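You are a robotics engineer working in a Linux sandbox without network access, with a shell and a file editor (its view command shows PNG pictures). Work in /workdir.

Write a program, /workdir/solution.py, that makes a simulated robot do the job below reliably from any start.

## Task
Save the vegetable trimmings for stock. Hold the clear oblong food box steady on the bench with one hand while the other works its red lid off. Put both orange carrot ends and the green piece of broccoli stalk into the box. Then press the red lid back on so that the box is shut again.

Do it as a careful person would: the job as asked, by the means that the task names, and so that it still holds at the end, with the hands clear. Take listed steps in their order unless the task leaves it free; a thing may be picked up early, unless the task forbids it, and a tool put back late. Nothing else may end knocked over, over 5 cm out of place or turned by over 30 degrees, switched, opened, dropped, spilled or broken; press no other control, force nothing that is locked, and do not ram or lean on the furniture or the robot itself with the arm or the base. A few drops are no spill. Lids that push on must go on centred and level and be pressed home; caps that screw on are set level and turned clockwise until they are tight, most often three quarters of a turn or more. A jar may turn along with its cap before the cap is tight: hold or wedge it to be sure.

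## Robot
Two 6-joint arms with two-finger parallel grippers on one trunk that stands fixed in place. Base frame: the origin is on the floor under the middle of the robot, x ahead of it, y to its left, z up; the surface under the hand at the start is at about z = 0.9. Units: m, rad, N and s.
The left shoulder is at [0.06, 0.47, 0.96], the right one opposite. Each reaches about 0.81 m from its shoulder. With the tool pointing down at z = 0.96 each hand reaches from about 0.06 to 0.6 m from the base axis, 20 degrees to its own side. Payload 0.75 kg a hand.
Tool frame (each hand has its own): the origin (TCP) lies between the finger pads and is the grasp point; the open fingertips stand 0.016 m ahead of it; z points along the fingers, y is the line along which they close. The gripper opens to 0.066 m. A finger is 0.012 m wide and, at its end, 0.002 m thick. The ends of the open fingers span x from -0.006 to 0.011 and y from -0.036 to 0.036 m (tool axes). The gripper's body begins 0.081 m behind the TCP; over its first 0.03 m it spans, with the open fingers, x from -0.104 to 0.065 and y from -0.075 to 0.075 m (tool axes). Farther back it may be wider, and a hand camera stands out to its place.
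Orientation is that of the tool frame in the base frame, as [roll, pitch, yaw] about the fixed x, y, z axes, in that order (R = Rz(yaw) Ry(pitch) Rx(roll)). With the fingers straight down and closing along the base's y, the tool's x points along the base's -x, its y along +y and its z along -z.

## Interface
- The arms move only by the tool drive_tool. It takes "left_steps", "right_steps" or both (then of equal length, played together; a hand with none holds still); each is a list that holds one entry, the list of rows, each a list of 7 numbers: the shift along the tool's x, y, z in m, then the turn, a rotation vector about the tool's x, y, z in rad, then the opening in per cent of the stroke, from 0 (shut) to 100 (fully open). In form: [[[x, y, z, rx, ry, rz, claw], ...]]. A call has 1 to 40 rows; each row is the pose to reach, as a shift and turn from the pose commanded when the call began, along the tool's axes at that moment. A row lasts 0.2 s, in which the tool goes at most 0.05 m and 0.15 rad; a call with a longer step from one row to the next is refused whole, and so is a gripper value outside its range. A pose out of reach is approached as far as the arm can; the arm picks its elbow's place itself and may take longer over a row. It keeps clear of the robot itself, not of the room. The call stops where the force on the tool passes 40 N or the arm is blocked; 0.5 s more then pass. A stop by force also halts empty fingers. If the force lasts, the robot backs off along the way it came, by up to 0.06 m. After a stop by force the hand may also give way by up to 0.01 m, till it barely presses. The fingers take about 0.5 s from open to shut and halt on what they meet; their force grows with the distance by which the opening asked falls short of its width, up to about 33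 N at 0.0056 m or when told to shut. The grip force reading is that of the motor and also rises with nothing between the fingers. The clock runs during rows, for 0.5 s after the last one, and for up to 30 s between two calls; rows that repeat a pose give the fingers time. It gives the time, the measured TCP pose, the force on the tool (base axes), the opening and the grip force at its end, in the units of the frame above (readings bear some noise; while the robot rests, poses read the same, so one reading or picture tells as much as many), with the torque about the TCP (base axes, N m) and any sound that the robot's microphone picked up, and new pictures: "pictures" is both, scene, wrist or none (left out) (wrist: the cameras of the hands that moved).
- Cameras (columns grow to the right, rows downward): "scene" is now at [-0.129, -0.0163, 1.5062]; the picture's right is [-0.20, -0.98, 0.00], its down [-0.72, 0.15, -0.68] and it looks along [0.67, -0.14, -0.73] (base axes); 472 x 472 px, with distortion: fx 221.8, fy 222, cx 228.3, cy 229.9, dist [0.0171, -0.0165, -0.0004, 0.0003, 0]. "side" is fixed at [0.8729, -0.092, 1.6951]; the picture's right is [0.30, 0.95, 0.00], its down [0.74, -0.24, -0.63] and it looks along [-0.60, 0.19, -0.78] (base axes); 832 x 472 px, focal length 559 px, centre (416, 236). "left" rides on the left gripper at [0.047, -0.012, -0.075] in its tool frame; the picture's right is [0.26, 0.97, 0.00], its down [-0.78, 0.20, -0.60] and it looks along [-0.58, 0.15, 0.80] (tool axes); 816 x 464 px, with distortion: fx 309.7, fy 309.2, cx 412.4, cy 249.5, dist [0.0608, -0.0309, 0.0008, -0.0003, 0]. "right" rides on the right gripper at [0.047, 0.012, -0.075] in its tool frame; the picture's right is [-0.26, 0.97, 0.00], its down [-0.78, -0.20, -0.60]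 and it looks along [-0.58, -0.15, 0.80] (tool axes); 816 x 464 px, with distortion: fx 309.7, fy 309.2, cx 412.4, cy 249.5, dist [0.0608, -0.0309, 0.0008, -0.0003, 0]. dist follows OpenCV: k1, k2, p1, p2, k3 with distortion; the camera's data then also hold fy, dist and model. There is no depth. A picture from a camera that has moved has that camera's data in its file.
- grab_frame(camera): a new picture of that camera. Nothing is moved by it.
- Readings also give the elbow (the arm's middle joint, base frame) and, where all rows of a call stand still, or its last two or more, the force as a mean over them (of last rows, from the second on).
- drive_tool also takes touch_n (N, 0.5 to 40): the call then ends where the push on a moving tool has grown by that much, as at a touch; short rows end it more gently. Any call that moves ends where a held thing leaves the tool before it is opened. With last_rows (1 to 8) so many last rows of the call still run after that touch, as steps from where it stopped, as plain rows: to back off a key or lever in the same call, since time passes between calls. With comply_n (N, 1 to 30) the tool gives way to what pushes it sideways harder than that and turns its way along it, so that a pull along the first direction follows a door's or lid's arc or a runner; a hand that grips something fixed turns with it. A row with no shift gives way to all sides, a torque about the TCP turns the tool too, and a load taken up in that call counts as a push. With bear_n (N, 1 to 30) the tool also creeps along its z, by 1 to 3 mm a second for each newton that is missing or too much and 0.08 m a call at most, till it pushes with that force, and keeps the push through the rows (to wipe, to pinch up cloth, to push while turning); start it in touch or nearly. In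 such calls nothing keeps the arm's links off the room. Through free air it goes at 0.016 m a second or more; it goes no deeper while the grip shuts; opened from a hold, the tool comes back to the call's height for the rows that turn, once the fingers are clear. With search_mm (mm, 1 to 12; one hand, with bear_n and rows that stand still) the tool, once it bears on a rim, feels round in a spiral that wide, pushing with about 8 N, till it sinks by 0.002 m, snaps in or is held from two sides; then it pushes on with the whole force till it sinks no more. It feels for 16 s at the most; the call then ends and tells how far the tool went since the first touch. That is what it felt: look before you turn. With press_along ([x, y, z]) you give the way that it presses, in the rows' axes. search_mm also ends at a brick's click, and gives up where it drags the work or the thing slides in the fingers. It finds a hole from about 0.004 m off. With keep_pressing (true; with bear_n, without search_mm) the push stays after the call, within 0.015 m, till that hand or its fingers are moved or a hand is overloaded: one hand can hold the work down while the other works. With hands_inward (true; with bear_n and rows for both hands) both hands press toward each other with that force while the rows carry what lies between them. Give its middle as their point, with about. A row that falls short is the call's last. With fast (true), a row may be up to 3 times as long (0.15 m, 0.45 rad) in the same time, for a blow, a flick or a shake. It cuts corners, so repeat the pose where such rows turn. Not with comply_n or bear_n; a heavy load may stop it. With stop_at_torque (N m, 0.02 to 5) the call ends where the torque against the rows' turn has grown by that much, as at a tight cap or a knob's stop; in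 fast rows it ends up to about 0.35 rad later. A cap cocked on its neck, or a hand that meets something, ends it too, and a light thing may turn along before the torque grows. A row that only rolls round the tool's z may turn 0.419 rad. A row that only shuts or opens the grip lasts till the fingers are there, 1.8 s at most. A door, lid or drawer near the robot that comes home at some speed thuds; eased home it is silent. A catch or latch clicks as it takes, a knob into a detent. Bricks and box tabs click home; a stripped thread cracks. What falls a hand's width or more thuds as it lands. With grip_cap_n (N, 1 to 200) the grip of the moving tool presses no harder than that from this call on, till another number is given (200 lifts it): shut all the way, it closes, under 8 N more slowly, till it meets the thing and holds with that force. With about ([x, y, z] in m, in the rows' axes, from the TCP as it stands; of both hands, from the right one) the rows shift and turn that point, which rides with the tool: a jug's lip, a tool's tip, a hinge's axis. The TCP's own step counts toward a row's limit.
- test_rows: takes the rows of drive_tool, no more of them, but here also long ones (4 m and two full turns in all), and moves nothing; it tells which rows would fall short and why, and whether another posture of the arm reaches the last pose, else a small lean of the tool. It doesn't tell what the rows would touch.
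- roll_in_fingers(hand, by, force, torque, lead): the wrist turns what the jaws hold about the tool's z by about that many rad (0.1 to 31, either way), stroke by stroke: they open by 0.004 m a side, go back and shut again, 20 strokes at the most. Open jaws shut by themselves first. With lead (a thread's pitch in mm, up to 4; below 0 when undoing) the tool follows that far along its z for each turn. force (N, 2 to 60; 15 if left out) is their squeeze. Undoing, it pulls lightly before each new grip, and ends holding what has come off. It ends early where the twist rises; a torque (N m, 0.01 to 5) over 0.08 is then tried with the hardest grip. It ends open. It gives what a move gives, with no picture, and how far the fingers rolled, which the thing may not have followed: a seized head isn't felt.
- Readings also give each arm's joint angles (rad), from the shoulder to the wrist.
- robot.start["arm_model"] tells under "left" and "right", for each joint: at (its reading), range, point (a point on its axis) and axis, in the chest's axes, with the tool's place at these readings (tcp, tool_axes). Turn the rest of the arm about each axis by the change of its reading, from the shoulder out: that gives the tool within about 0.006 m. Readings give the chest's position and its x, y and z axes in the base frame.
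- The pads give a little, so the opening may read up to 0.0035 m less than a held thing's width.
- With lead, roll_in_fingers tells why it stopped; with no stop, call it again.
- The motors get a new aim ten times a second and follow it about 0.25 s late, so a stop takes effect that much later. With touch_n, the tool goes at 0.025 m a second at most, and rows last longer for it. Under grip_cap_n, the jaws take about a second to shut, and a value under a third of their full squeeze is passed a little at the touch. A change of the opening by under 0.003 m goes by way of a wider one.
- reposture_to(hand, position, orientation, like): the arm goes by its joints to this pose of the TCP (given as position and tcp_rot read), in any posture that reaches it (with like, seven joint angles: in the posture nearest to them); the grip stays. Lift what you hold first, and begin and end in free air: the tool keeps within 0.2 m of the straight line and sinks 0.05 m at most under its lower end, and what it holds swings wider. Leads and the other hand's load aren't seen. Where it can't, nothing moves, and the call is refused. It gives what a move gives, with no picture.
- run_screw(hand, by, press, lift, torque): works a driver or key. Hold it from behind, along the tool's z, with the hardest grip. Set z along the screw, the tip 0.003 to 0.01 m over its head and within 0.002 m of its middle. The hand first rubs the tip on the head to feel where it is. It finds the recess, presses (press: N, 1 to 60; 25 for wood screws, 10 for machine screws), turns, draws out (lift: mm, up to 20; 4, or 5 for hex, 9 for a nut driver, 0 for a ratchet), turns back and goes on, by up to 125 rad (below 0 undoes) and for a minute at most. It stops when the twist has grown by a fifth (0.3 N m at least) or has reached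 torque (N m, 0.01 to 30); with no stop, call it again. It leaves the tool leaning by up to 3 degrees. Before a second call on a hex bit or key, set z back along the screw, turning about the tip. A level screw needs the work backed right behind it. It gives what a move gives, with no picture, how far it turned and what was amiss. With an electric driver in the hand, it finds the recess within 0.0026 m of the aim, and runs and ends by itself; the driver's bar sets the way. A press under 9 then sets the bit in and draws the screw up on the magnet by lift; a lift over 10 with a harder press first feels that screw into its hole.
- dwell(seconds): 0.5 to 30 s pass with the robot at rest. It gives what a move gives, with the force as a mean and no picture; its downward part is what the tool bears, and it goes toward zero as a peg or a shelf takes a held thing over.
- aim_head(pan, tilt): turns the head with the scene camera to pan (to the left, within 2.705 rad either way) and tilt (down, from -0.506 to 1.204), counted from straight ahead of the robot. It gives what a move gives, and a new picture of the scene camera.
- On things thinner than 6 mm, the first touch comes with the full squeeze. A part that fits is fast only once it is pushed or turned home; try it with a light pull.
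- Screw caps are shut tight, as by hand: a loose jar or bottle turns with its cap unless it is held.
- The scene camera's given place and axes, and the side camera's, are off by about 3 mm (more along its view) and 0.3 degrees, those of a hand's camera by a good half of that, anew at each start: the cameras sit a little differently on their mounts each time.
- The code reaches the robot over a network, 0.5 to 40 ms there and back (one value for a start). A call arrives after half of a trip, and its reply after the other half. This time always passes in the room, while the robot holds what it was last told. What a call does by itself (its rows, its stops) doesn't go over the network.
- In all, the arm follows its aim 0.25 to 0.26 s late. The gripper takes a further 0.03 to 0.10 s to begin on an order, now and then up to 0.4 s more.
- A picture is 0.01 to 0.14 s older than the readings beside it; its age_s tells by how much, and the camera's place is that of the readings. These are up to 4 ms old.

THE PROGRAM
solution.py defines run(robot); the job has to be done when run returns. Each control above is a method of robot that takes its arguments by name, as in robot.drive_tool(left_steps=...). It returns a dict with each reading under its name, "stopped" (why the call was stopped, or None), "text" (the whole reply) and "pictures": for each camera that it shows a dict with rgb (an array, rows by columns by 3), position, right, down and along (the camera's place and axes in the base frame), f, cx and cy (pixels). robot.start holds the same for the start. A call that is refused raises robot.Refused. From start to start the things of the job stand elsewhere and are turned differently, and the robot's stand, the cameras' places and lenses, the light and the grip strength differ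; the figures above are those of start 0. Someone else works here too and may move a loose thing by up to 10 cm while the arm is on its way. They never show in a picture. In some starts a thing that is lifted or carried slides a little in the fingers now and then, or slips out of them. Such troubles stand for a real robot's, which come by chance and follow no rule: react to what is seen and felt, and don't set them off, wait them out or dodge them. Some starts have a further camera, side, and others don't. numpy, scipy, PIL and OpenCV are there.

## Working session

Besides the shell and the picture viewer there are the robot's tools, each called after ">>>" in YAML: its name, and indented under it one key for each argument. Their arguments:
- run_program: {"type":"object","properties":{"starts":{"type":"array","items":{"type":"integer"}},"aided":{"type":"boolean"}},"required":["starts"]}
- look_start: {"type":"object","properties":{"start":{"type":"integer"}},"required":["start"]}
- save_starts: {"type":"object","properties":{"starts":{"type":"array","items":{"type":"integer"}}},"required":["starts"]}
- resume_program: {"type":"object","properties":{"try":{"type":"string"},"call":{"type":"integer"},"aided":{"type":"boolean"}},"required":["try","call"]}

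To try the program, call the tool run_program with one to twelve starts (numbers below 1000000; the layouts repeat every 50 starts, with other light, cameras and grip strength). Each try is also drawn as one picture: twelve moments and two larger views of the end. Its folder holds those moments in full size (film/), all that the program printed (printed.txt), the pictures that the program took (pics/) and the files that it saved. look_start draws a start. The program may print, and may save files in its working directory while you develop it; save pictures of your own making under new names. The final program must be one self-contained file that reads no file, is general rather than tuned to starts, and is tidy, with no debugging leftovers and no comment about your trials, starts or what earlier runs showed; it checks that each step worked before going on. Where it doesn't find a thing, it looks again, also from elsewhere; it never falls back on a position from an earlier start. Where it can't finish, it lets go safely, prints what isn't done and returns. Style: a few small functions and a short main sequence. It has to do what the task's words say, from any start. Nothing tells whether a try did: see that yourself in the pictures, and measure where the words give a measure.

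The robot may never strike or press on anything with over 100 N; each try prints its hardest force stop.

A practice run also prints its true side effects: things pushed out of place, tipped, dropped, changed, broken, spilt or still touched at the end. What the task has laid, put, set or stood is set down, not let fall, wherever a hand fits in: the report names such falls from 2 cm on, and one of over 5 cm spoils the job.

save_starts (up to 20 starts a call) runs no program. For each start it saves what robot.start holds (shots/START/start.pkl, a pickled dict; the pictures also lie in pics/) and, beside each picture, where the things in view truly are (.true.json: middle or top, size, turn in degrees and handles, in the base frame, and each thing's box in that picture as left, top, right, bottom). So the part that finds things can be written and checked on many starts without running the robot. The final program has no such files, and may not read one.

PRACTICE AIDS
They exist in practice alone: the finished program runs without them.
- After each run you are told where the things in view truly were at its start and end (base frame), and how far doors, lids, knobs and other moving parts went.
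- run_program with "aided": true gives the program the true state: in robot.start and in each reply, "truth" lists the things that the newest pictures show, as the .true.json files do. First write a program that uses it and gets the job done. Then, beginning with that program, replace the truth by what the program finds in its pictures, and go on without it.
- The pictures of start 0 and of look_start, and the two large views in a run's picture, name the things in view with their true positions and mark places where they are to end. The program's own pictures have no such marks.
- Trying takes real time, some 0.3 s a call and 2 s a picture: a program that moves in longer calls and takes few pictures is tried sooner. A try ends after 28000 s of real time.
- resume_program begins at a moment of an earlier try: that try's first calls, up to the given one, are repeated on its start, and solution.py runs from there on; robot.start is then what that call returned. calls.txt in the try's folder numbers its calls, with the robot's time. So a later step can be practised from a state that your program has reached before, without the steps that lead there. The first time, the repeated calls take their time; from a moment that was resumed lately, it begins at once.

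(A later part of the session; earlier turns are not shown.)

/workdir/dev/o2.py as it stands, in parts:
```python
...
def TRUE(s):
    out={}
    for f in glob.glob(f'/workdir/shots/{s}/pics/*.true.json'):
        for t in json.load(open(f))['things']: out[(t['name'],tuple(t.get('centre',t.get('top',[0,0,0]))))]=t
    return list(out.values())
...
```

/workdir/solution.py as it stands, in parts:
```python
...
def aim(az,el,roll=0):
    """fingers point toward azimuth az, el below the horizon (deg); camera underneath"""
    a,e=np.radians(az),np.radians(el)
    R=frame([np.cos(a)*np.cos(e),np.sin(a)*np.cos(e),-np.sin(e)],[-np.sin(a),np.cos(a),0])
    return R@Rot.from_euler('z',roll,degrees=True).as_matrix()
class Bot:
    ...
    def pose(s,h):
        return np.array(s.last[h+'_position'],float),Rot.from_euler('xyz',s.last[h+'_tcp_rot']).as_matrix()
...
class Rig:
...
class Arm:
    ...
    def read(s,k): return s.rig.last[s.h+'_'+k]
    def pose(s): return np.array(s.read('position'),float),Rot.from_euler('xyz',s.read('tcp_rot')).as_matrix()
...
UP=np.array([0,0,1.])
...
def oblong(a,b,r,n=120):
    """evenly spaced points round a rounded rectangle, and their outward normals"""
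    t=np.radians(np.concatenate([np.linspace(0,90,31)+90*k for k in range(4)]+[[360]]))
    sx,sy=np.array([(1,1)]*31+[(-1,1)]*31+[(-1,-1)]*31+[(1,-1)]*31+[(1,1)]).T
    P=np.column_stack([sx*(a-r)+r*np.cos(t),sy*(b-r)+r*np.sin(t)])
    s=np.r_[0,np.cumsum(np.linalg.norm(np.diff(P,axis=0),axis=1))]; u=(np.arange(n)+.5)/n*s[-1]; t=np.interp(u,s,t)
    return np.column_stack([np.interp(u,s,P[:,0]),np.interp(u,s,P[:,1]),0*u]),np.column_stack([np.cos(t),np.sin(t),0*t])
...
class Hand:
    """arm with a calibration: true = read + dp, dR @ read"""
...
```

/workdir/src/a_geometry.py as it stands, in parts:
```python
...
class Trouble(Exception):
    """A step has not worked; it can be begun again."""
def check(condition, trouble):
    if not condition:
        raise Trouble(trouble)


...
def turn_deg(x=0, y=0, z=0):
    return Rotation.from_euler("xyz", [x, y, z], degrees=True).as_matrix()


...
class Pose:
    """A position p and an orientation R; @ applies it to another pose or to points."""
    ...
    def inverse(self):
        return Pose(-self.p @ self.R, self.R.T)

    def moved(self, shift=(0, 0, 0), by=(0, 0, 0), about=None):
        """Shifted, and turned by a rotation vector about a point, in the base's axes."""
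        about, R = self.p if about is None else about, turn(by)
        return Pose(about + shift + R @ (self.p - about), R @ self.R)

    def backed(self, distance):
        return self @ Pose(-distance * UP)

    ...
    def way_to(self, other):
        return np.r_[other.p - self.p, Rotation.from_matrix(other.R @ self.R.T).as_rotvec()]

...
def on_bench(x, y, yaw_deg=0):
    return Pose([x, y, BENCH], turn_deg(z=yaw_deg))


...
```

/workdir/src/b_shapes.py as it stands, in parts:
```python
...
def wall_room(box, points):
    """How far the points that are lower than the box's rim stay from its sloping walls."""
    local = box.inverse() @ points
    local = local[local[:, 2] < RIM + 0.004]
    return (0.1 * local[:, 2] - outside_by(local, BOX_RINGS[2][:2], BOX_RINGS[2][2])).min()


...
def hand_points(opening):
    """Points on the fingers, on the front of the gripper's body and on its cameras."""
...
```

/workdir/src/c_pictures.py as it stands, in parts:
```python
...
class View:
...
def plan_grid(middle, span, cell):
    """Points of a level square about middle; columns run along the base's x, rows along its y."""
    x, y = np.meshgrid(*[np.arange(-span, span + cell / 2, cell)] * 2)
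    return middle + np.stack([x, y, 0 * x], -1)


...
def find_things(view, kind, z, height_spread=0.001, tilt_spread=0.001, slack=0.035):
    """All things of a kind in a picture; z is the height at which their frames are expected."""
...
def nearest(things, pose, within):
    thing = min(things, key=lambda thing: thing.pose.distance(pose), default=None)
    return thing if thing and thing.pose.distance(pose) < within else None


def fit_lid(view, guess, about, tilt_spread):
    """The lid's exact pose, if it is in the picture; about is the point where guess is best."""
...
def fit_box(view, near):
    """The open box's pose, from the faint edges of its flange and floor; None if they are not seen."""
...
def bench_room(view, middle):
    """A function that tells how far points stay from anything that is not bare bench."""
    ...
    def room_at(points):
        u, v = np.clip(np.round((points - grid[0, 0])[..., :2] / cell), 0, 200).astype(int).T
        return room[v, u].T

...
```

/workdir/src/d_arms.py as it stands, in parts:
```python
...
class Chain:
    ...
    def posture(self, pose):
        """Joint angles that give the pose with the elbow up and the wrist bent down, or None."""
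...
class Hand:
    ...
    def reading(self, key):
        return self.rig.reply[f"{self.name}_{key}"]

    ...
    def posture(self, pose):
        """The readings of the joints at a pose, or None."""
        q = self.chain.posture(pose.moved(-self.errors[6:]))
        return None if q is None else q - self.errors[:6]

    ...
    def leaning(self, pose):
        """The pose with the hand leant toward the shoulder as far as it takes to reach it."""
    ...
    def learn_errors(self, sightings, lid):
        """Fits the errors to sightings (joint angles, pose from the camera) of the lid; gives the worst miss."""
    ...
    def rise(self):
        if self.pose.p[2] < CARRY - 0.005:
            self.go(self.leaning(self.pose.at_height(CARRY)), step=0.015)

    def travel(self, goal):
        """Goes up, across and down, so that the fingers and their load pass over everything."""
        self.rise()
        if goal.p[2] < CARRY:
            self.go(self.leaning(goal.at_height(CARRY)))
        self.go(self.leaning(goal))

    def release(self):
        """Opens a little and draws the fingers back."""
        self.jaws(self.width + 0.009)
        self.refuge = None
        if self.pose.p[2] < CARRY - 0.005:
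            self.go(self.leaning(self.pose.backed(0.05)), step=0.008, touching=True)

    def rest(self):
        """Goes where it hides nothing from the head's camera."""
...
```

View /workdir/v/a.png

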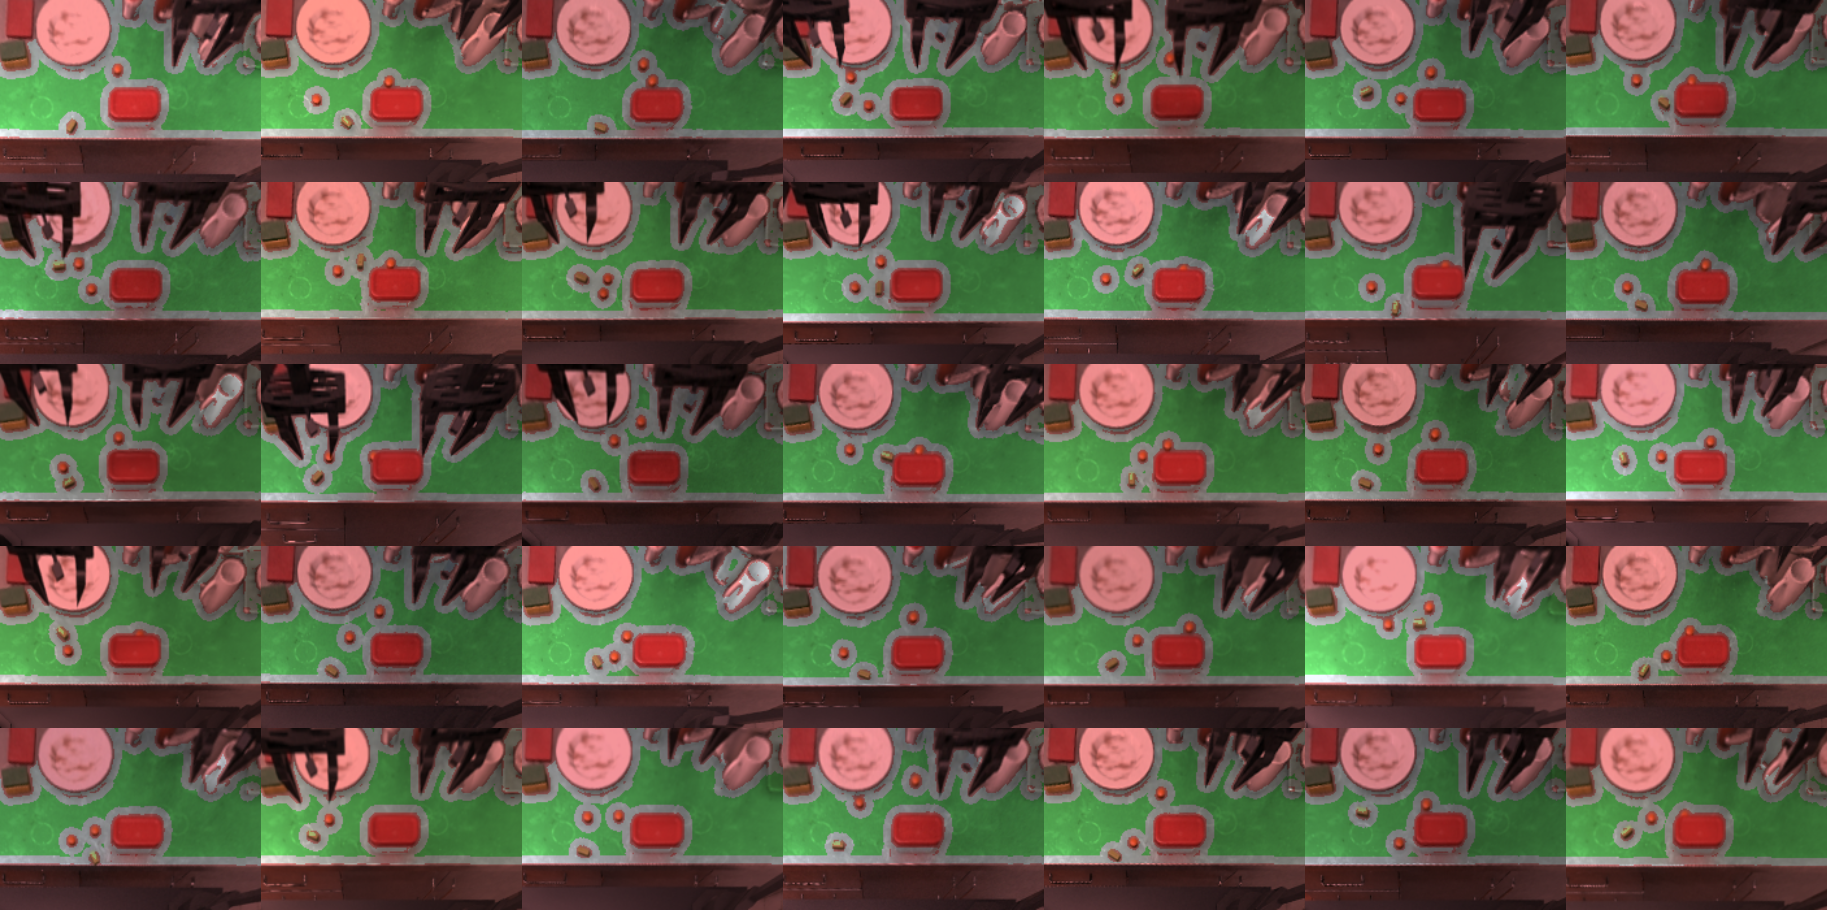

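```bash
cd /workdir && cat > src/e_looking.py <<'EOF'
# ----------------------------------------------------------------------------------- looking

HEAD_TURNS = ((-0.2, 0.9), (0.3, 0.9), (-0.7, 0.9), (-0.2, 0.6))
LID_LOOKOUTS = {     # in the lid's frame
    "right": [Pose([0, -0.03, 0.12], aim(90, 85)), Pose([0, -0.05, 0.07], aim(90, 65)), Pose([0.1, 0, 0.06], aim(180, 60)),
              Pose([-0.03, 0, 0.1], aim(180, 90, 180)), Pose([-0.06, 0, 0.06], aim(180, 65, 180))],
    "left": [Pose([-0.16, 0, 0.09], aim(0, 58)), Pose([-0.14, -0.04, 0.07], aim(25, 52)),
             Pose([-0.14, 0.03, 0.06], aim(-20, 48))]}
BOX_LOOKOUT = Pose([0, -0.035, 0.12], aim(90, 85))
SEARCH_SHIFTS = ((0, 0, 0), (-0.05, -0.03, 0.05), (0.06, 0.05, 0.03), (-0.03, 0.13, 0.05), (0.06, -0.08, 0.03))


def spot_lid(rig, height, height_spread):
    """Finds the lid roughly with the head's camera."""
    last, within = (Pose(), 0.7) if rig.lid is None else (rig.lid, 0.3)
    for turned in (None, *HEAD_TURNS):
        if turned:
            rig.call("aim_head", pan=turned[0], tilt=turned[1])
        lid = nearest(find_things(rig.overview(), LID, BENCH + height, height_spread), last, within)
        if lid:
            rig.lid = lid.pose
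            return lid.pose
    raise Trouble("the lid is not to be seen")


def see_lid(hand, guess, tilt_spread=0.01):
    lid = fit_lid(hand.look(), guess, hand.pose.p, tilt_spread)
    check(lid, "the lid is not where it should be")
    hand.rig.lid = lid
    return lid


def find_lid(rig):
    """The exact pose of the lid, wherever it lies."""
    guess = spot_lid(rig, (LID_SHUT + LID_LYING) / 2, 0.03)
    rig.right.travel(on_bench(*guess.p[:2], guess.yaw_deg) @ Pose([0, -0.03, 0.15], aim(90, 85)))
    return see_lid(rig.right, guess, 0.1)


def calibrate(rig):
    """Each hand looks at the lid from several sides, and learns from it where it truly is."""
    lid = spot_lid(rig, LID_SHUT, 0.001)
    for hand in (rig.right, rig.left):
        sightings, miss = [], 0
        for lookout in LID_LOOKOUTS[hand.name]:
            hand.travel(lid @ lookout)
            view = hand.look()
            seen = fit_lid(view, lid, hand.pose.p, 0.06)
            if seen:
                sightings.append((hand.q, view.pose.inverse() @ seen))
                miss = hand.learn_errors(sightings, lid)
        check(len(sightings) >= len(LID_LOOKOUTS[hand.name]) - 1 and miss < 3, "the views of the lid do not agree")
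        hand.rest()
    check(spot_lid(rig, LID_SHUT, 0.001).distance(lid) < 0.005, "the box has been moved")


def see_box(rig):
    """Finds the box from above, open or shut, and gives the view."""
    hand = rig.right
    for shift in SEARCH_SHIFTS:
        for _ in range(2):
            hand.travel((rig.box @ BOX_LOOKOUT).moved(shift))
            view = hand.look()
            box = fit_lid(view, rig.box.moved(LID_SHUT * UP), None, 0.01) if rig.shut else fit_box(view, rig.box)
            if not box:
                break
            last, rig.box, shift = rig.box, on_bench(*box.p[:2], box.yaw_deg), (0, 0, 0)
            if box.distance(last) < 0.025:
                return view
    raise Trouble("the box is not to be seen")


def trimmings_in(view, box):
    found = find_things(view, CARROT, BENCH) + find_things(view, STALK, BENCH)
    return sorted((thing for thing in found if thing.pose.distance(box) < 0.42), key=lambda thing: thing.pose.distance(box))


def add_missing(known, found):
    """Adds to known those of found that are new, up to the number that there is of each kind."""
    for thing in found:
        alike = [other for other in known if other.kind is thing.kind]
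        if len(alike) < TRIMMINGS[thing.kind.name] and not nearest(alike, thing.pose, 0.03):
            known.append(thing)


Stock = namedtuple("Stock", "inside outside room_at")


def take_stock(rig):
    """Where all the trimmings are, and where the bench is free."""
    overview = rig.overview()
    from_above = trimmings_in(see_box(rig), rig.box)

    def in_box(thing):
        return not rig.shut and gap([Thing(BOX, rig.box)], thing.pose @ UP[None] * [1, 1, 0] + BENCH * UP) < -0.015

    known = []
    add_missing(known, filter(in_box, from_above))
    add_missing(known, trimmings_in(overview, rig.box) + from_above)
    for shift in SEARCH_SHIFTS[1:]:
        if len(known) < sum(TRIMMINGS.values()):
            rig.right.travel((rig.box @ BOX_LOOKOUT).moved(shift))
            add_missing(known, trimmings_in(rig.right.look(), rig.box))
    check(len(known) == sum(TRIMMINGS.values()), "a trimming is not to be seen")
    return Stock(list(filter(in_box, known)), [thing for thing in known if not in_box(thing)], bench_room(overview, rig.box))


EOF
cat > src/f_trimmings.py <<'EOF'
# ------------------------------------------------------------------------------ the trimmings

def free_spot(stock, footprint, wish, usable):
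    """The usable pose nearest to wish at which a footprint lies on bare bench."""
    for shift in sorted(plan_grid(np.zeros(3), 0.3, 0.015).reshape(-1, 3), key=np.linalg.norm):
        spot = wish.moved(shift)
        points = spot @ footprint
        if stock.room_at(points).min() > 0.025 and gap(stock.outside, points) > 0.035 and usable(spot):
            return spot
    raise Trouble("there is no free place on the bench")


def opening_for(thing):
    return 2 * thing.kind.half_sides[1] + 0.018


def plan_grasp(hand, thing, obstacles, most_tilt_deg):
    """The most upright grasp, in the thing's frame, that the hand reaches and has room for; or None."""
    points = hand_points(opening_for(thing))
    headings = range(0, 360, 30 if thing.kind is CARROT else 180)
    for tilt in range(0, most_tilt_deg + 1, 6):
        rated = []
        for heading, roll in product(headings, (0, 180)):
            grasp = Pose(0.0095 * UP, aim(heading, 90 - tilt, roll)).backed(-0.0055)
            way_in = [(thing.pose @ grasp).backed(distance) for distance in (0, 0.03)]
            room = gap(obstacles, np.vstack([pose @ points for pose in way_in]))
            if room > 0.004 and hand.ease(*way_in) > 0.05:
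                rated.append((100 * min(room, 0.02) - 0.4 * abs(hand.posture(way_in[0])[5]), grasp))
        if rated:
            return max(rated, key=lambda pair: pair[0])[1]
    return None


def see_trimming(hand, thing):
    found = find_things(hand.look(), thing.kind, thing.pose.p[2], 0.002, slack=0.12)
    seen = nearest(found, thing.pose, 0.022)
    check(seen, f"the {thing.kind.name} is not where it was")
    swing = 0 if thing.kind is CARROT else (seen.pose.yaw_deg - thing.pose.yaw_deg + 90) % 180 - 90
    return Thing(thing.kind, Pose(seen.pose.p, turn_deg(z=thing.pose.yaw_deg + swing)))


def pick(hand, thing, grasp):
    hand.rise()
    hand.opening = opening_for(thing)
    hand.travel((thing.pose @ grasp).backed(0.08))
    for distance in (0.03, 0):
        thing = see_trimming(hand, thing)
        hand.go((thing.pose @ grasp).backed(distance), step=0.008)
    hand.jaws(0, force=12, rows=7)
    check(0.012 < hand.width < 0.036, f"the fingers have missed the {thing.kind.name}")
    hand.refuge = hand.pose.moved(0.001 * UP)
    hand.rise()
    check(hand.width > 0.012, f"the {thing.kind.name} has slipped out")


def set_down(hand, place):
    hand.travel(place.moved(0.02 * UP))
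    hand.go(place, step=0.005, touching=True)
    hand.release()


def plan_drop(rig, load, inside):
    """Where in the box the right hand can let go of its load (points in its frame), clear of the rest."""
    points, rated = np.vstack([load, hand_points(rig.right.width + 0.01)]), []
    for x, lean, pitch in product(np.linspace(-0.036, 0.036, 7), range(-24, 25, 12), (0, 12)):
        place = rig.box @ Pose([x, 0, 0], turn_deg(y=lean) @ aim(90, 90 - pitch))
        place = place.moved((BENCH + 0.006 - (place @ points)[:, 2].min()) * UP)
        room = gap(inside, place @ load)
        while gap(inside, place @ points) < -0.002:
            place = place.moved(0.002 * UP)
        if wall_room(rig.box, place @ points) > 0.005:
            rated.append((min(room, 0.03) + 0.3 * abs(x) - place.p[2] - 0.0002 * (abs(lean) + pitch), place))
    for _, place in sorted(rated, key=lambda pair: -pair[0]):
        if rig.right.ease(place, place.moved(RIM * UP)) > 0:
            return place
    raise Trouble("the right hand cannot reach into the box")


def obstacles_round(rig, stock, thing):
    return [Thing(BOX, rig.box), Thing(LID, rig.lid)] + [other for other in stock.outside if other is not thing]


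def move_aside(rig, stock, thing, keep_clear=None):
    """Lays a trimming where the right hand can take it, and away from the points keep_clear."""
    obstacles = obstacles_round(rig, stock, thing)
    plans = ((hand, plan_grasp(hand, thing, obstacles, tilt)) for hand, tilt in ((rig.right, 30), (rig.left, 48), (rig.right, 48)))
    hand, grasp = next((plan for plan in plans if plan[1]), (None, None))
    check(hand, f"no hand can get at the {thing.kind.name}")
    points = hand_points(opening_for(thing))

    def usable(spot):
        laid = Thing(thing.kind, spot)
        return ((keep_clear is None or gap([laid], keep_clear) > 0.025) and gap(obstacles, spot @ grasp @ points) > 0.015
                and hand.ease(spot @ grasp) > 0.05 and plan_grasp(rig.right, laid, obstacles, 18))

    spot = free_spot(stock, thing.kind.points, thing.pose, usable)
    if hand is rig.left:
        rig.right.rest()
    pick(hand, thing, grasp)
    set_down(hand, (spot @ grasp).moved(0.002 * UP))


def put_in_box(rig, stock, thing, grasp):
    pick(rig.right, thing, grasp)
    see_box(rig)
    check(rig.right.width > 0.012, f"the {thing.kind.name} has slipped out")
    place = plan_drop(rig, grasp.inverse() @ thing.kind.points, stock.inside)
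    rig.right.travel(place.moved((RIM + 0.01) * UP))
    rig.right.go(place, step=0.008, touching=True)
    rig.right.jaws(rig.right.width + 0.007)
    rig.right.refuge = None
    rig.right.go(place.moved(RIM * UP), step=0.01, touching=True)


def fill_box(rig):
    for _ in range(9):
        stock = take_stock(rig)
        if not stock.outside:
            return
        plans = [(thing, plan_grasp(rig.right, thing, obstacles_round(rig, stock, thing), 36))
                 for thing in sorted(stock.outside, key=lambda thing: thing.kind is STALK)]
        thing, grasp = plans[0]
        if grasp:
            put_in_box(rig, stock, thing, grasp)
        else:
            move_aside(rig, stock, thing)
    raise Trouble("the trimmings do not stay in the box")


EOF
cat > src/g_lid.py <<'EOF'
# ------------------------------------------------------------------------------------ the lid

FRONT, BACK = 1, -1
HOOK = np.array([-0.083, -0.047, -0.017])     # the corner of the lid's skirt that is hooked over the rim first
HOOK_PATH = (   # its place over the rim's corner in mm; how far the lid's right end and back edge are raised
    (-7, -7, -5, 7, 7), (6, -7, -5, 7, 7), (8, -7, -5, 0, 7), (8, 8, -5, 0, 7), (8, 10, -7, 0, 0), (8, 10, -10, 0, 0))


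def hold_on(side):
    """In the lid's frame: the fingers grip one long wall and the far corner, low and clear of the lid's tab."""
    return Pose([-0.0565, -0.0056 * side, 0.0068 - LID_SHUT], aim(23 * side, 35))


def pinch_on(side):
    """In the lid's frame: the fingers pinch its rim right over the wall that the other hand holds."""
    return Pose([-0.038, -0.0435 * side, -0.002], aim(180, 65, 180)).backed(-0.003)


def way_of_hold(lid, side):
    return np.vstack([(lid @ hold_on(side)).backed(distance) @ hand_points(STROKE) for distance in (0, 0.01, 0.02, 0.03)])


def in_the_way(stock, lid, side):
    return [thing for thing in stock.outside if gap([thing], way_of_hold(lid, side)) < 0.009]


def clear_the_way(rig):
    """Chooses the side from which the left hand holds the box, and lays aside the trimmings that lie there."""
    for _ in range(5):
        stock = take_stock(rig)
        rig.lid = lid = rig.box.moved(LID_SHUT * UP)
        ease = {side: rig.left.ease(lid @ hold_on(side), (lid @ hold_on(side)).backed(0.05)) for side in (FRONT, BACK)}
        side = max(ease, key=lambda side: 30 * min(ease[side], 0.06) - len(in_the_way(stock, lid, side)) - 9 * (ease[side] < 0))
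        check(ease[side] > -0.06, "the left hand cannot reach the box")
        if not in_the_way(stock, lid, side):
            return stock, side
        move_aside(rig, stock, in_the_way(stock, lid, side)[0], way_of_hold(lid, side))
    raise Trouble("the way to the box is not free")


def approach(hand, place, distances, tilt_spread=0.01):
    """Comes to a place in the lid's frame along the fingers, and looks at the lid at each of these distances."""
    lid = hand.rig.lid
    hand.travel((lid @ place).backed(distances[0]))
    for distance in (*distances[1:], 0):
        last, lid = lid, see_lid(hand, lid, tilt_spread)
        check(lid.distance(last) < 0.015, "the lid has been moved")
        hand.go(hand.leaning((lid @ place).backed(distance)), step=0.008 if distance else 0.004, touching=not distance)


def hold_box(hand, side):
    approach(hand, hold_on(side), (0.12, 0.05, 0.03, 0.015))
    for force in (3, 14):
        hand.jaws(0.0515, force, rows=8)
        check(0.056 < hand.width < 0.0652, "the left hand has no hold on the box")


def pinch_lid(hand, side, tilt_spread=0.01):
    hand.rise()
    hand.opening = 0.03
    approach(hand, pinch_on(side), (0.08, 0.04, 0.018), tilt_spread)
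    hand.jaws(0, force=5, rows=8)
    hand.jaws(0)
    check(0.007 < hand.width < 0.015, "the fingers have missed the lid's rim")
    hand.refuge = hand.pose


def grip_on_lid(hand, expected):
    """The hand's pose in the frame of the lid that it holds, as its camera sees it."""
    check(hand.width > 0.006, "the lid has slipped out")
    return see_lid(hand, hand.pose @ expected.inverse(), 0.08).inverse() @ hand.pose


def parking_place(rig, stock):
    def usable(spot):
        return spot.distance(rig.box) > 0.19 and rig.right.ease(spot @ pinch_on(FRONT), spot @ pinch_on(BACK)) > 0.1

    return free_spot(stock, LID.points, rig.box @ Pose([0.21, 0, LID_LYING]), usable)


def park_lid(hand, spot, side):
    """Lifts the pinched lid off the box and lays it on the bench."""
    for lift in (0.006, 0.014, 0.02):
        hand.go(hand.pose.moved(lift * UP), step=0.004, touching=True)
    grip = grip_on_lid(hand, pinch_on(side))
    hand.refuge = spot @ grip
    hand.travel(hand.refuge.moved(0.02 * UP))
    hand.go((spot @ grip_on_lid(hand, grip)).moved(-0.001 * UP), step=0.004, touching=True)
    hand.rig.lid = spot
    hand.release()


def open_box(rig):
    if not rig.shut:
        return take_loose_lid_off(rig)
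    stock, side = clear_the_way(rig)
    spot = parking_place(rig, stock)
    rig.right.rest()
    hold_box(rig.left, side)
    pinch_lid(rig.right, side)
    for _ in range(10):
        if rig.shut and rig.left.width > 0.056:
            rig.right.shove(0.003 * UP)
    check(not rig.shut, "the lid has not come off")
    park_lid(rig.right, spot, side)
    rig.left.release()


def take_loose_lid_off(rig):
    lid = find_lid(rig)
    if lid.p[2] > BENCH + LID_LYING + 0.012:
        spot = parking_place(rig, Stock([], [], bench_room(rig.overview(), rig.box)))
        pinch_lid(rig.right, FRONT, 0.05)
        park_lid(rig.right, spot, FRONT)


def hooked(box, x, y, z, end_deg, edge_deg):
    R = turn_deg(x=edge_deg, y=-end_deg)
    return box @ Pose(HOOK + (LID_SHUT + 0.01) * UP + np.array([x, y, z]) / 1000 - R @ HOOK, R)


def is_home(lid):
    return np.abs((lid @ oblong(*LID.half_sides, LID.radius)[0])[:, 2] - BENCH - LID_SHUT - 0.001).max() < 0.006


def seat_lid(rig):
    """The skirt fits too closely to drop on: it is hooked over the rim at one end and one side, then levelled."""
    hand = rig.right
    find_lid(rig)
    see_box(rig)
    pinch_lid(hand, FRONT, 0.03)
    hand.rise()
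    over = hooked(rig.box, -7, -7, 20, 7, 7)
    grip = grip_on_lid(hand, pinch_on(FRONT))
    hand.travel(over @ grip)
    grip = grip_on_lid(hand, grip)
    hand.go(over @ grip)
    for stage in HOOK_PATH:
        hand.go(hooked(rig.box, *stage) @ grip, step=0.003, touching=True)
    seated = is_home(see_lid(hand, hand.pose @ grip.inverse(), 0.05))
    if not seated:
        hand.go(hooked(rig.box, 6, 6, -3, 5, 5) @ grip, step=0.003, touching=True)
    check(seated, "the lid has not gone over the rim")
    hand.release()


def press_lid(rig):
    hand, middle = rig.right, Pose(-0.0035 * UP, aim(90, 90))
    hand.rise()
    hand.opening = 0
    approach(hand, middle, (0.06, 0.025))
    for _ in range(4):
        hand.shove(-0.003 * UP)
    hand.go(hand.leaning(hand.pose.moved(0.03 * UP)), step=0.005, touching=True)
    hand.opening = STROKE
    hand.travel(rig.lid @ LID_LOOKOUTS["right"][1])
    check(is_home(see_lid(hand, rig.lid, 0.03)) and rig.shut, "the lid has not snapped home")


def shut_box(rig):
    if not rig.shut:
        take_loose_lid_off(rig)
        seat_lid(rig)
    press_lid(rig)


EOF
cat > src/h_main.py <<'EOF'
# ------------------------------------------------------------------------------------ the job

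def find_box(rig):
    calibrate(rig)
    rig.box = on_bench(*rig.lid.p[:2], rig.lid.yaw_deg)


def let_go(rig):
    """Sets down what a hand carries and takes both hands away."""
    for hand in (rig.right, rig.left):
        if hand.refuge and hand.width > 0.006:
            if hand.refuge.distance(hand.pose) > 0.03:
                hand.travel(hand.refuge.moved(0.02 * UP))
            hand.go(hand.refuge, step=0.005, touching=True)
        hand.release()
        hand.rest()


def persist(rig, step, tries):
    """Runs a step till it works, letting go after each trouble."""
    for _ in range(tries):
        try:
            step(rig)
            return True
        except (Trouble, rig.robot.Refused) as trouble:
            print(f"{step.__name__}: {trouble}")
            if step is not let_go:
                persist(rig, let_go, 3)
    return False


def run(robot):
    rig = Rig(robot)
    steps = [(find_box, "find the box"), (open_box, "take the lid off"),
             (fill_box, "put the trimmings in"), (shut_box, "press the lid on")]
    for index, (step, _) in enumerate(steps):
        if not persist(rig, step, 6):
            print("Not done:", ", ".join(words for _, words in steps[index:]))
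            return
    persist(rig, let_go, 3)
    print("The trimmings are in the box and the box is shut.")
EOF
cat > dev/trace.py <<'EOF'


# ---- dev tracing
import pickle as _pk, functools as _ft, time as _tm, traceback as _tb
np.set_printoptions(precision=4, suppress=True, linewidth=200)
_S = dict(calls=0, depth=0, views=[], pics=0)
def log(*a):
    with open('log.txt', 'a') as f: print('  ' * _S['depth'] + ' '.join(str(x) for x in a), file=f)
def _p(P): return '-' if P is None else '%s y%.1f t%.1f' % ((P.p * 1000).round(1), P.yaw_deg, np.degrees(np.arccos(min(1, abs(P.R[2, 2])))))
def _fmt(x):
    if isinstance(x, Pose): return _p(x)
    if isinstance(x, Thing): return x.kind.name[:3] + ' ' + _p(x.pose)
    if isinstance(x, Stock): return 'in[%s] out[%s]' % (_fmt(x.inside), _fmt(x.outside))
    if isinstance(x, (list, tuple)): return ', '.join(_fmt(y) for y in x)
    if isinstance(x, Hand): return x.name
    if isinstance(x, (int, float, str, np.floating)): return str(round(x, 4) if isinstance(x, float) else x)
    return ''
def _wrap(name, show=True):
    f = globals()[name]
    @_ft.wraps(f)
    def g(*a, **k):
        if show: log('>', name, _fmt(a))
        _S['depth'] += show; t = _tm.process_time()
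        try: r = f(*a, **k)
        except Trouble as e:
            log('!! TROUBLE', e) if not hasattr(e, 'seen') else 0; e.seen = 1; raise
        except Exception:
            log(_tb.format_exc()); raise
        finally: _S['depth'] -= show
        if r is not None or not show: log('=', name, _fmt(r), '(%.1fs)' % (_tm.process_time() - t) if _tm.process_time() - t > 2 else '')
        return r
    globals()[name] = g
for _n in 'find_box open_box fill_box shut_box let_go clear_the_way hold_box pinch_lid park_lid seat_lid press_lid take_stock move_aside put_in_box pick set_down take_loose_lid_off'.split():
    if _n in globals(): _wrap(_n)
for _n in 'spot_lid fit_lid fit_box see_trimming plan_drop free_spot grip_on_lid is_home'.split():
    if _n in globals(): _wrap(_n, False)
_call = Rig.call
def call(self, tool, **k):
    if tool == 'drive_tool' and _S.get('scene'): k['pictures'] = 'scene'
    r = _call(self, tool, **k); _S['calls'] += 1
    extra = [l for l in r['text'].split('\n') if 'heard' in l or 'short' in l or 'reach' in l]
    if r.get('stopped') or extra: log('   [%d] **' % _S['calls'], r.get('stopped') or '', extra)
    T = r.get('truth')
    if T and r.get('pictures'):
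        T = [t for t in T if t['name'] in ('lid', 'food box', 'carrot end', 'broccoli stalk')]
        s = ' | '.join('%s %s y%d t%d' % (t['name'][:3], (np.array(t['centre']) * 1000).round().astype(int), t['yaw'], t['tilt']) for t in T)
        if s != _S.get('truth'): log('   [%d] TRUE' % _S['calls'], s)
        _S['truth'] = s
    return r
Rig.call = call
_go = Hand.go
def go(self, goal, step=0.03, touching=False):
    _go(self, goal, step, touching); w = goal.way_to(self.pose)
    if step < 0.012 or np.abs(w[:3]).max() > 0.008: log('[%d] go' % _S['calls'], self.name, (goal.p * 1000).round(), 'off', (w[:3] * 1000).round(1), np.degrees(w[3:]).round(1), 'q', self.q[2:].round(2), 'w', self.width)
Hand.go = go
_jaws = Hand.jaws
def jaws(self, *a, **k):
    _jaws(self, *a, **k); log('[%d] jaws' % _S['calls'], self.name, _fmt(a), k, '->', self.width, self.reading('grip_force'))
Hand.jaws = jaws
_shove = Hand.shove
def shove(self, s):
    _shove(self, s); log('[%d] shove' % _S['calls'], _p(self.pose), self.reading('ft_force'), self.rig.left.width)
Hand.shove = shove
_learn = Hand.learn_errors
def learn(self, *a):
    m = _learn(self, *a); log('errors', self.name, np.degrees(self.errors[:6]).round(1), (self.errors[6:] * 1000).round(1), 'miss %.1f' % m, 'mount %.2f' % self.mount_share); return m
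Hand.learn_errors = learn
_look = Hand.look
def look(self):
    v = _look(self); _S['views'].append(dict(call=_S['calls'], hand=self.name, cam=(v.pose.p, v.pose.R), pose=(self.pose.p, self.pose.R), width=self.width, truth=self.rig.reply.get('truth'),
        box=None if self.rig.box is None else (self.rig.box.p, self.rig.box.R), lid=None if self.rig.lid is None else (self.rig.lid.p, self.rig.lid.R), shut=self.rig.shut))
    _pk.dump(_S['views'], open('views.pkl', 'wb')); log('[%d] look' % _S['calls'], self.name); return v
Hand.look = look
EOF
cat > build.sh <<'EOF'
#!/bin/bash
cd /workdir; cat src/*.py "$@" > solution.py; python3 -m pyflakes solution.py 2>/dev/null | head; python3 -c "import ast;ast.parse(open('solution.py').read())"
EOF
chmod +x build.sh; ./build.sh dev/trace.py; wc -l solution.py
```

```text
1193 solution.py
```

>>> run_program:
  starts: [0,2]
  aided: true

```text
start 0: the program ran to its end; ended at 436 s after 181 calls; force stops 0; side effects: none; picture: runs/021_start0/film.png
truly, at the start (base frame, m): food box middle [0.36, -0.142, 0.93], turned -90.0 degrees; carrot end middle [0.446, -0.118, 0.908], turned -151.0 degrees; broccoli stalk middle [0.321, 0.084, 0.909], turned -32.0 degrees; carrot end middle [0.54, -0.091, 0.908], turned 0.0 degrees; lid middle [0.36, -0.142, 0.959], turned -90.0 degrees; worn scouring pad middle [0.6, 0.5, 0.905]; sponge middle [0.585, 0.298, 0.916]; coffee mug middle [0.58, -0.431, 0.947], turned 110.0 degrees
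truly, at the end (base frame, m): food box middle [0.357, -0.147, 0.93], turned -89.0 degrees; carrot end middle [0.358, -0.183, 0.912], turned -143.0 degrees; broccoli stalk middle [0.321, 0.084, 0.909], turned -32.0 degrees; carrot end middle [0.351, -0.125, 0.912], turned -45.0 degrees; lid middle [0.371, -0.377, 0.918], turned -97.0 degrees; coffee mug middle [0.58, -0.431, 0.947], turned 110.0 degrees; worn scouring pad middle [0.6, 0.5, 0.905]; sponge middle [0.585, 0.298, 0.916]
truly, parts that move: dial turns from 0 (shut) to 355 (open) degrees: 0 at the start, 0 to 0 on the way, 0 at the end; top drawer slides from 0 (shut) to 420 (open) mm: 0 at the start, 0 to 0 on the way, 0 at the end; left cupboard door turns from 0 (shut) to 95 (open) degrees: 0 at the start, 0 to 0 on the way, 0 at the end
fill_box: there is no free place on the bench
fill_box: there is no free place on the bench
fill_box: there is no free place on the bench
fill_box: there is no free place on the bench
fill_box: there is no free place on the bench
fill_box: there is no free place on the bench
Not done: put the trimmings in, press the lid on

start 2: the program ran to its end; ended at 117 s after 75 calls; force stops 0; side effects: none; picture: runs/021_start2/film.png
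truly, at the start (base frame, m): food box middle [0.31, -0.251, 0.93], turned -90.0 degrees; carrot end middle [0.444, -0.256, 0.908], turned 0.0 degrees; broccoli stalk middle [0.266, -0.058, 0.909], turned -110.0 degrees; carrot end middle [0.507, -0.222, 0.908], turned -153.0 degrees; lid middle [0.31, -0.251, 0.959], turned -90.0 degrees; coffee mug middle [0.53, -0.541, 0.947], turned 110.0 degrees; worn scouring pad middle [0.55, 0.4, 0.905]; saucepan lid middle [0.682, -0.562, 1.015], turned 115.0 degrees; saucepan middle [0.647, -0.487, 0.949], turned 115.0 degrees; sponge middle [0.535, 0.189, 0.916]
truly, at the end (base frame, m): food box middle [0.31, -0.251, 0.93], turned -90.0 degrees; carrot end middle [0.444, -0.256, 0.908], turned 0.0 degrees; broccoli stalk middle [0.299, 0.013, 0.909], turned -114.0 degrees; carrot end middle [0.507, -0.222, 0.908], turned -153.0 degrees; lid middle [0.31, -0.251, 0.959], turned -90.0 degrees; coffee mug middle [0.53, -0.541, 0.947], turned 110.0 degrees; worn scouring pad middle [0.55, 0.4, 0.905]; saucepan lid middle [0.682, -0.562, 1.015], turned 115.0 degrees; sponge middle [0.535, 0.189, 0.916]; saucepan middle [0.647, -0.487, 0.949], turned 115.0 degrees
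truly, parts that move: dial turns from 0 (shut) to 355 (open) degrees: 0 at the start, 0 to 0 on the way, 0 at the end; top drawer slides from 0 (shut) to 420 (open) mm: 0 at the start, 0 to 0 on the way, 0 at the end; middle drawer slides from 0 (shut) to 420 (open) mm: 0 at the start, 0 to 0 on the way, 0 at the end
open_box: the left hand cannot reach its place
open_box: the left hand cannot reach its place
open_box: the left hand cannot reach its place
open_box: the left hand cannot reach its place
open_box: the left hand cannot reach its place
open_box: the left hand cannot reach its place
Not done: take the lid off, put the trimmings in, press the lid on
```

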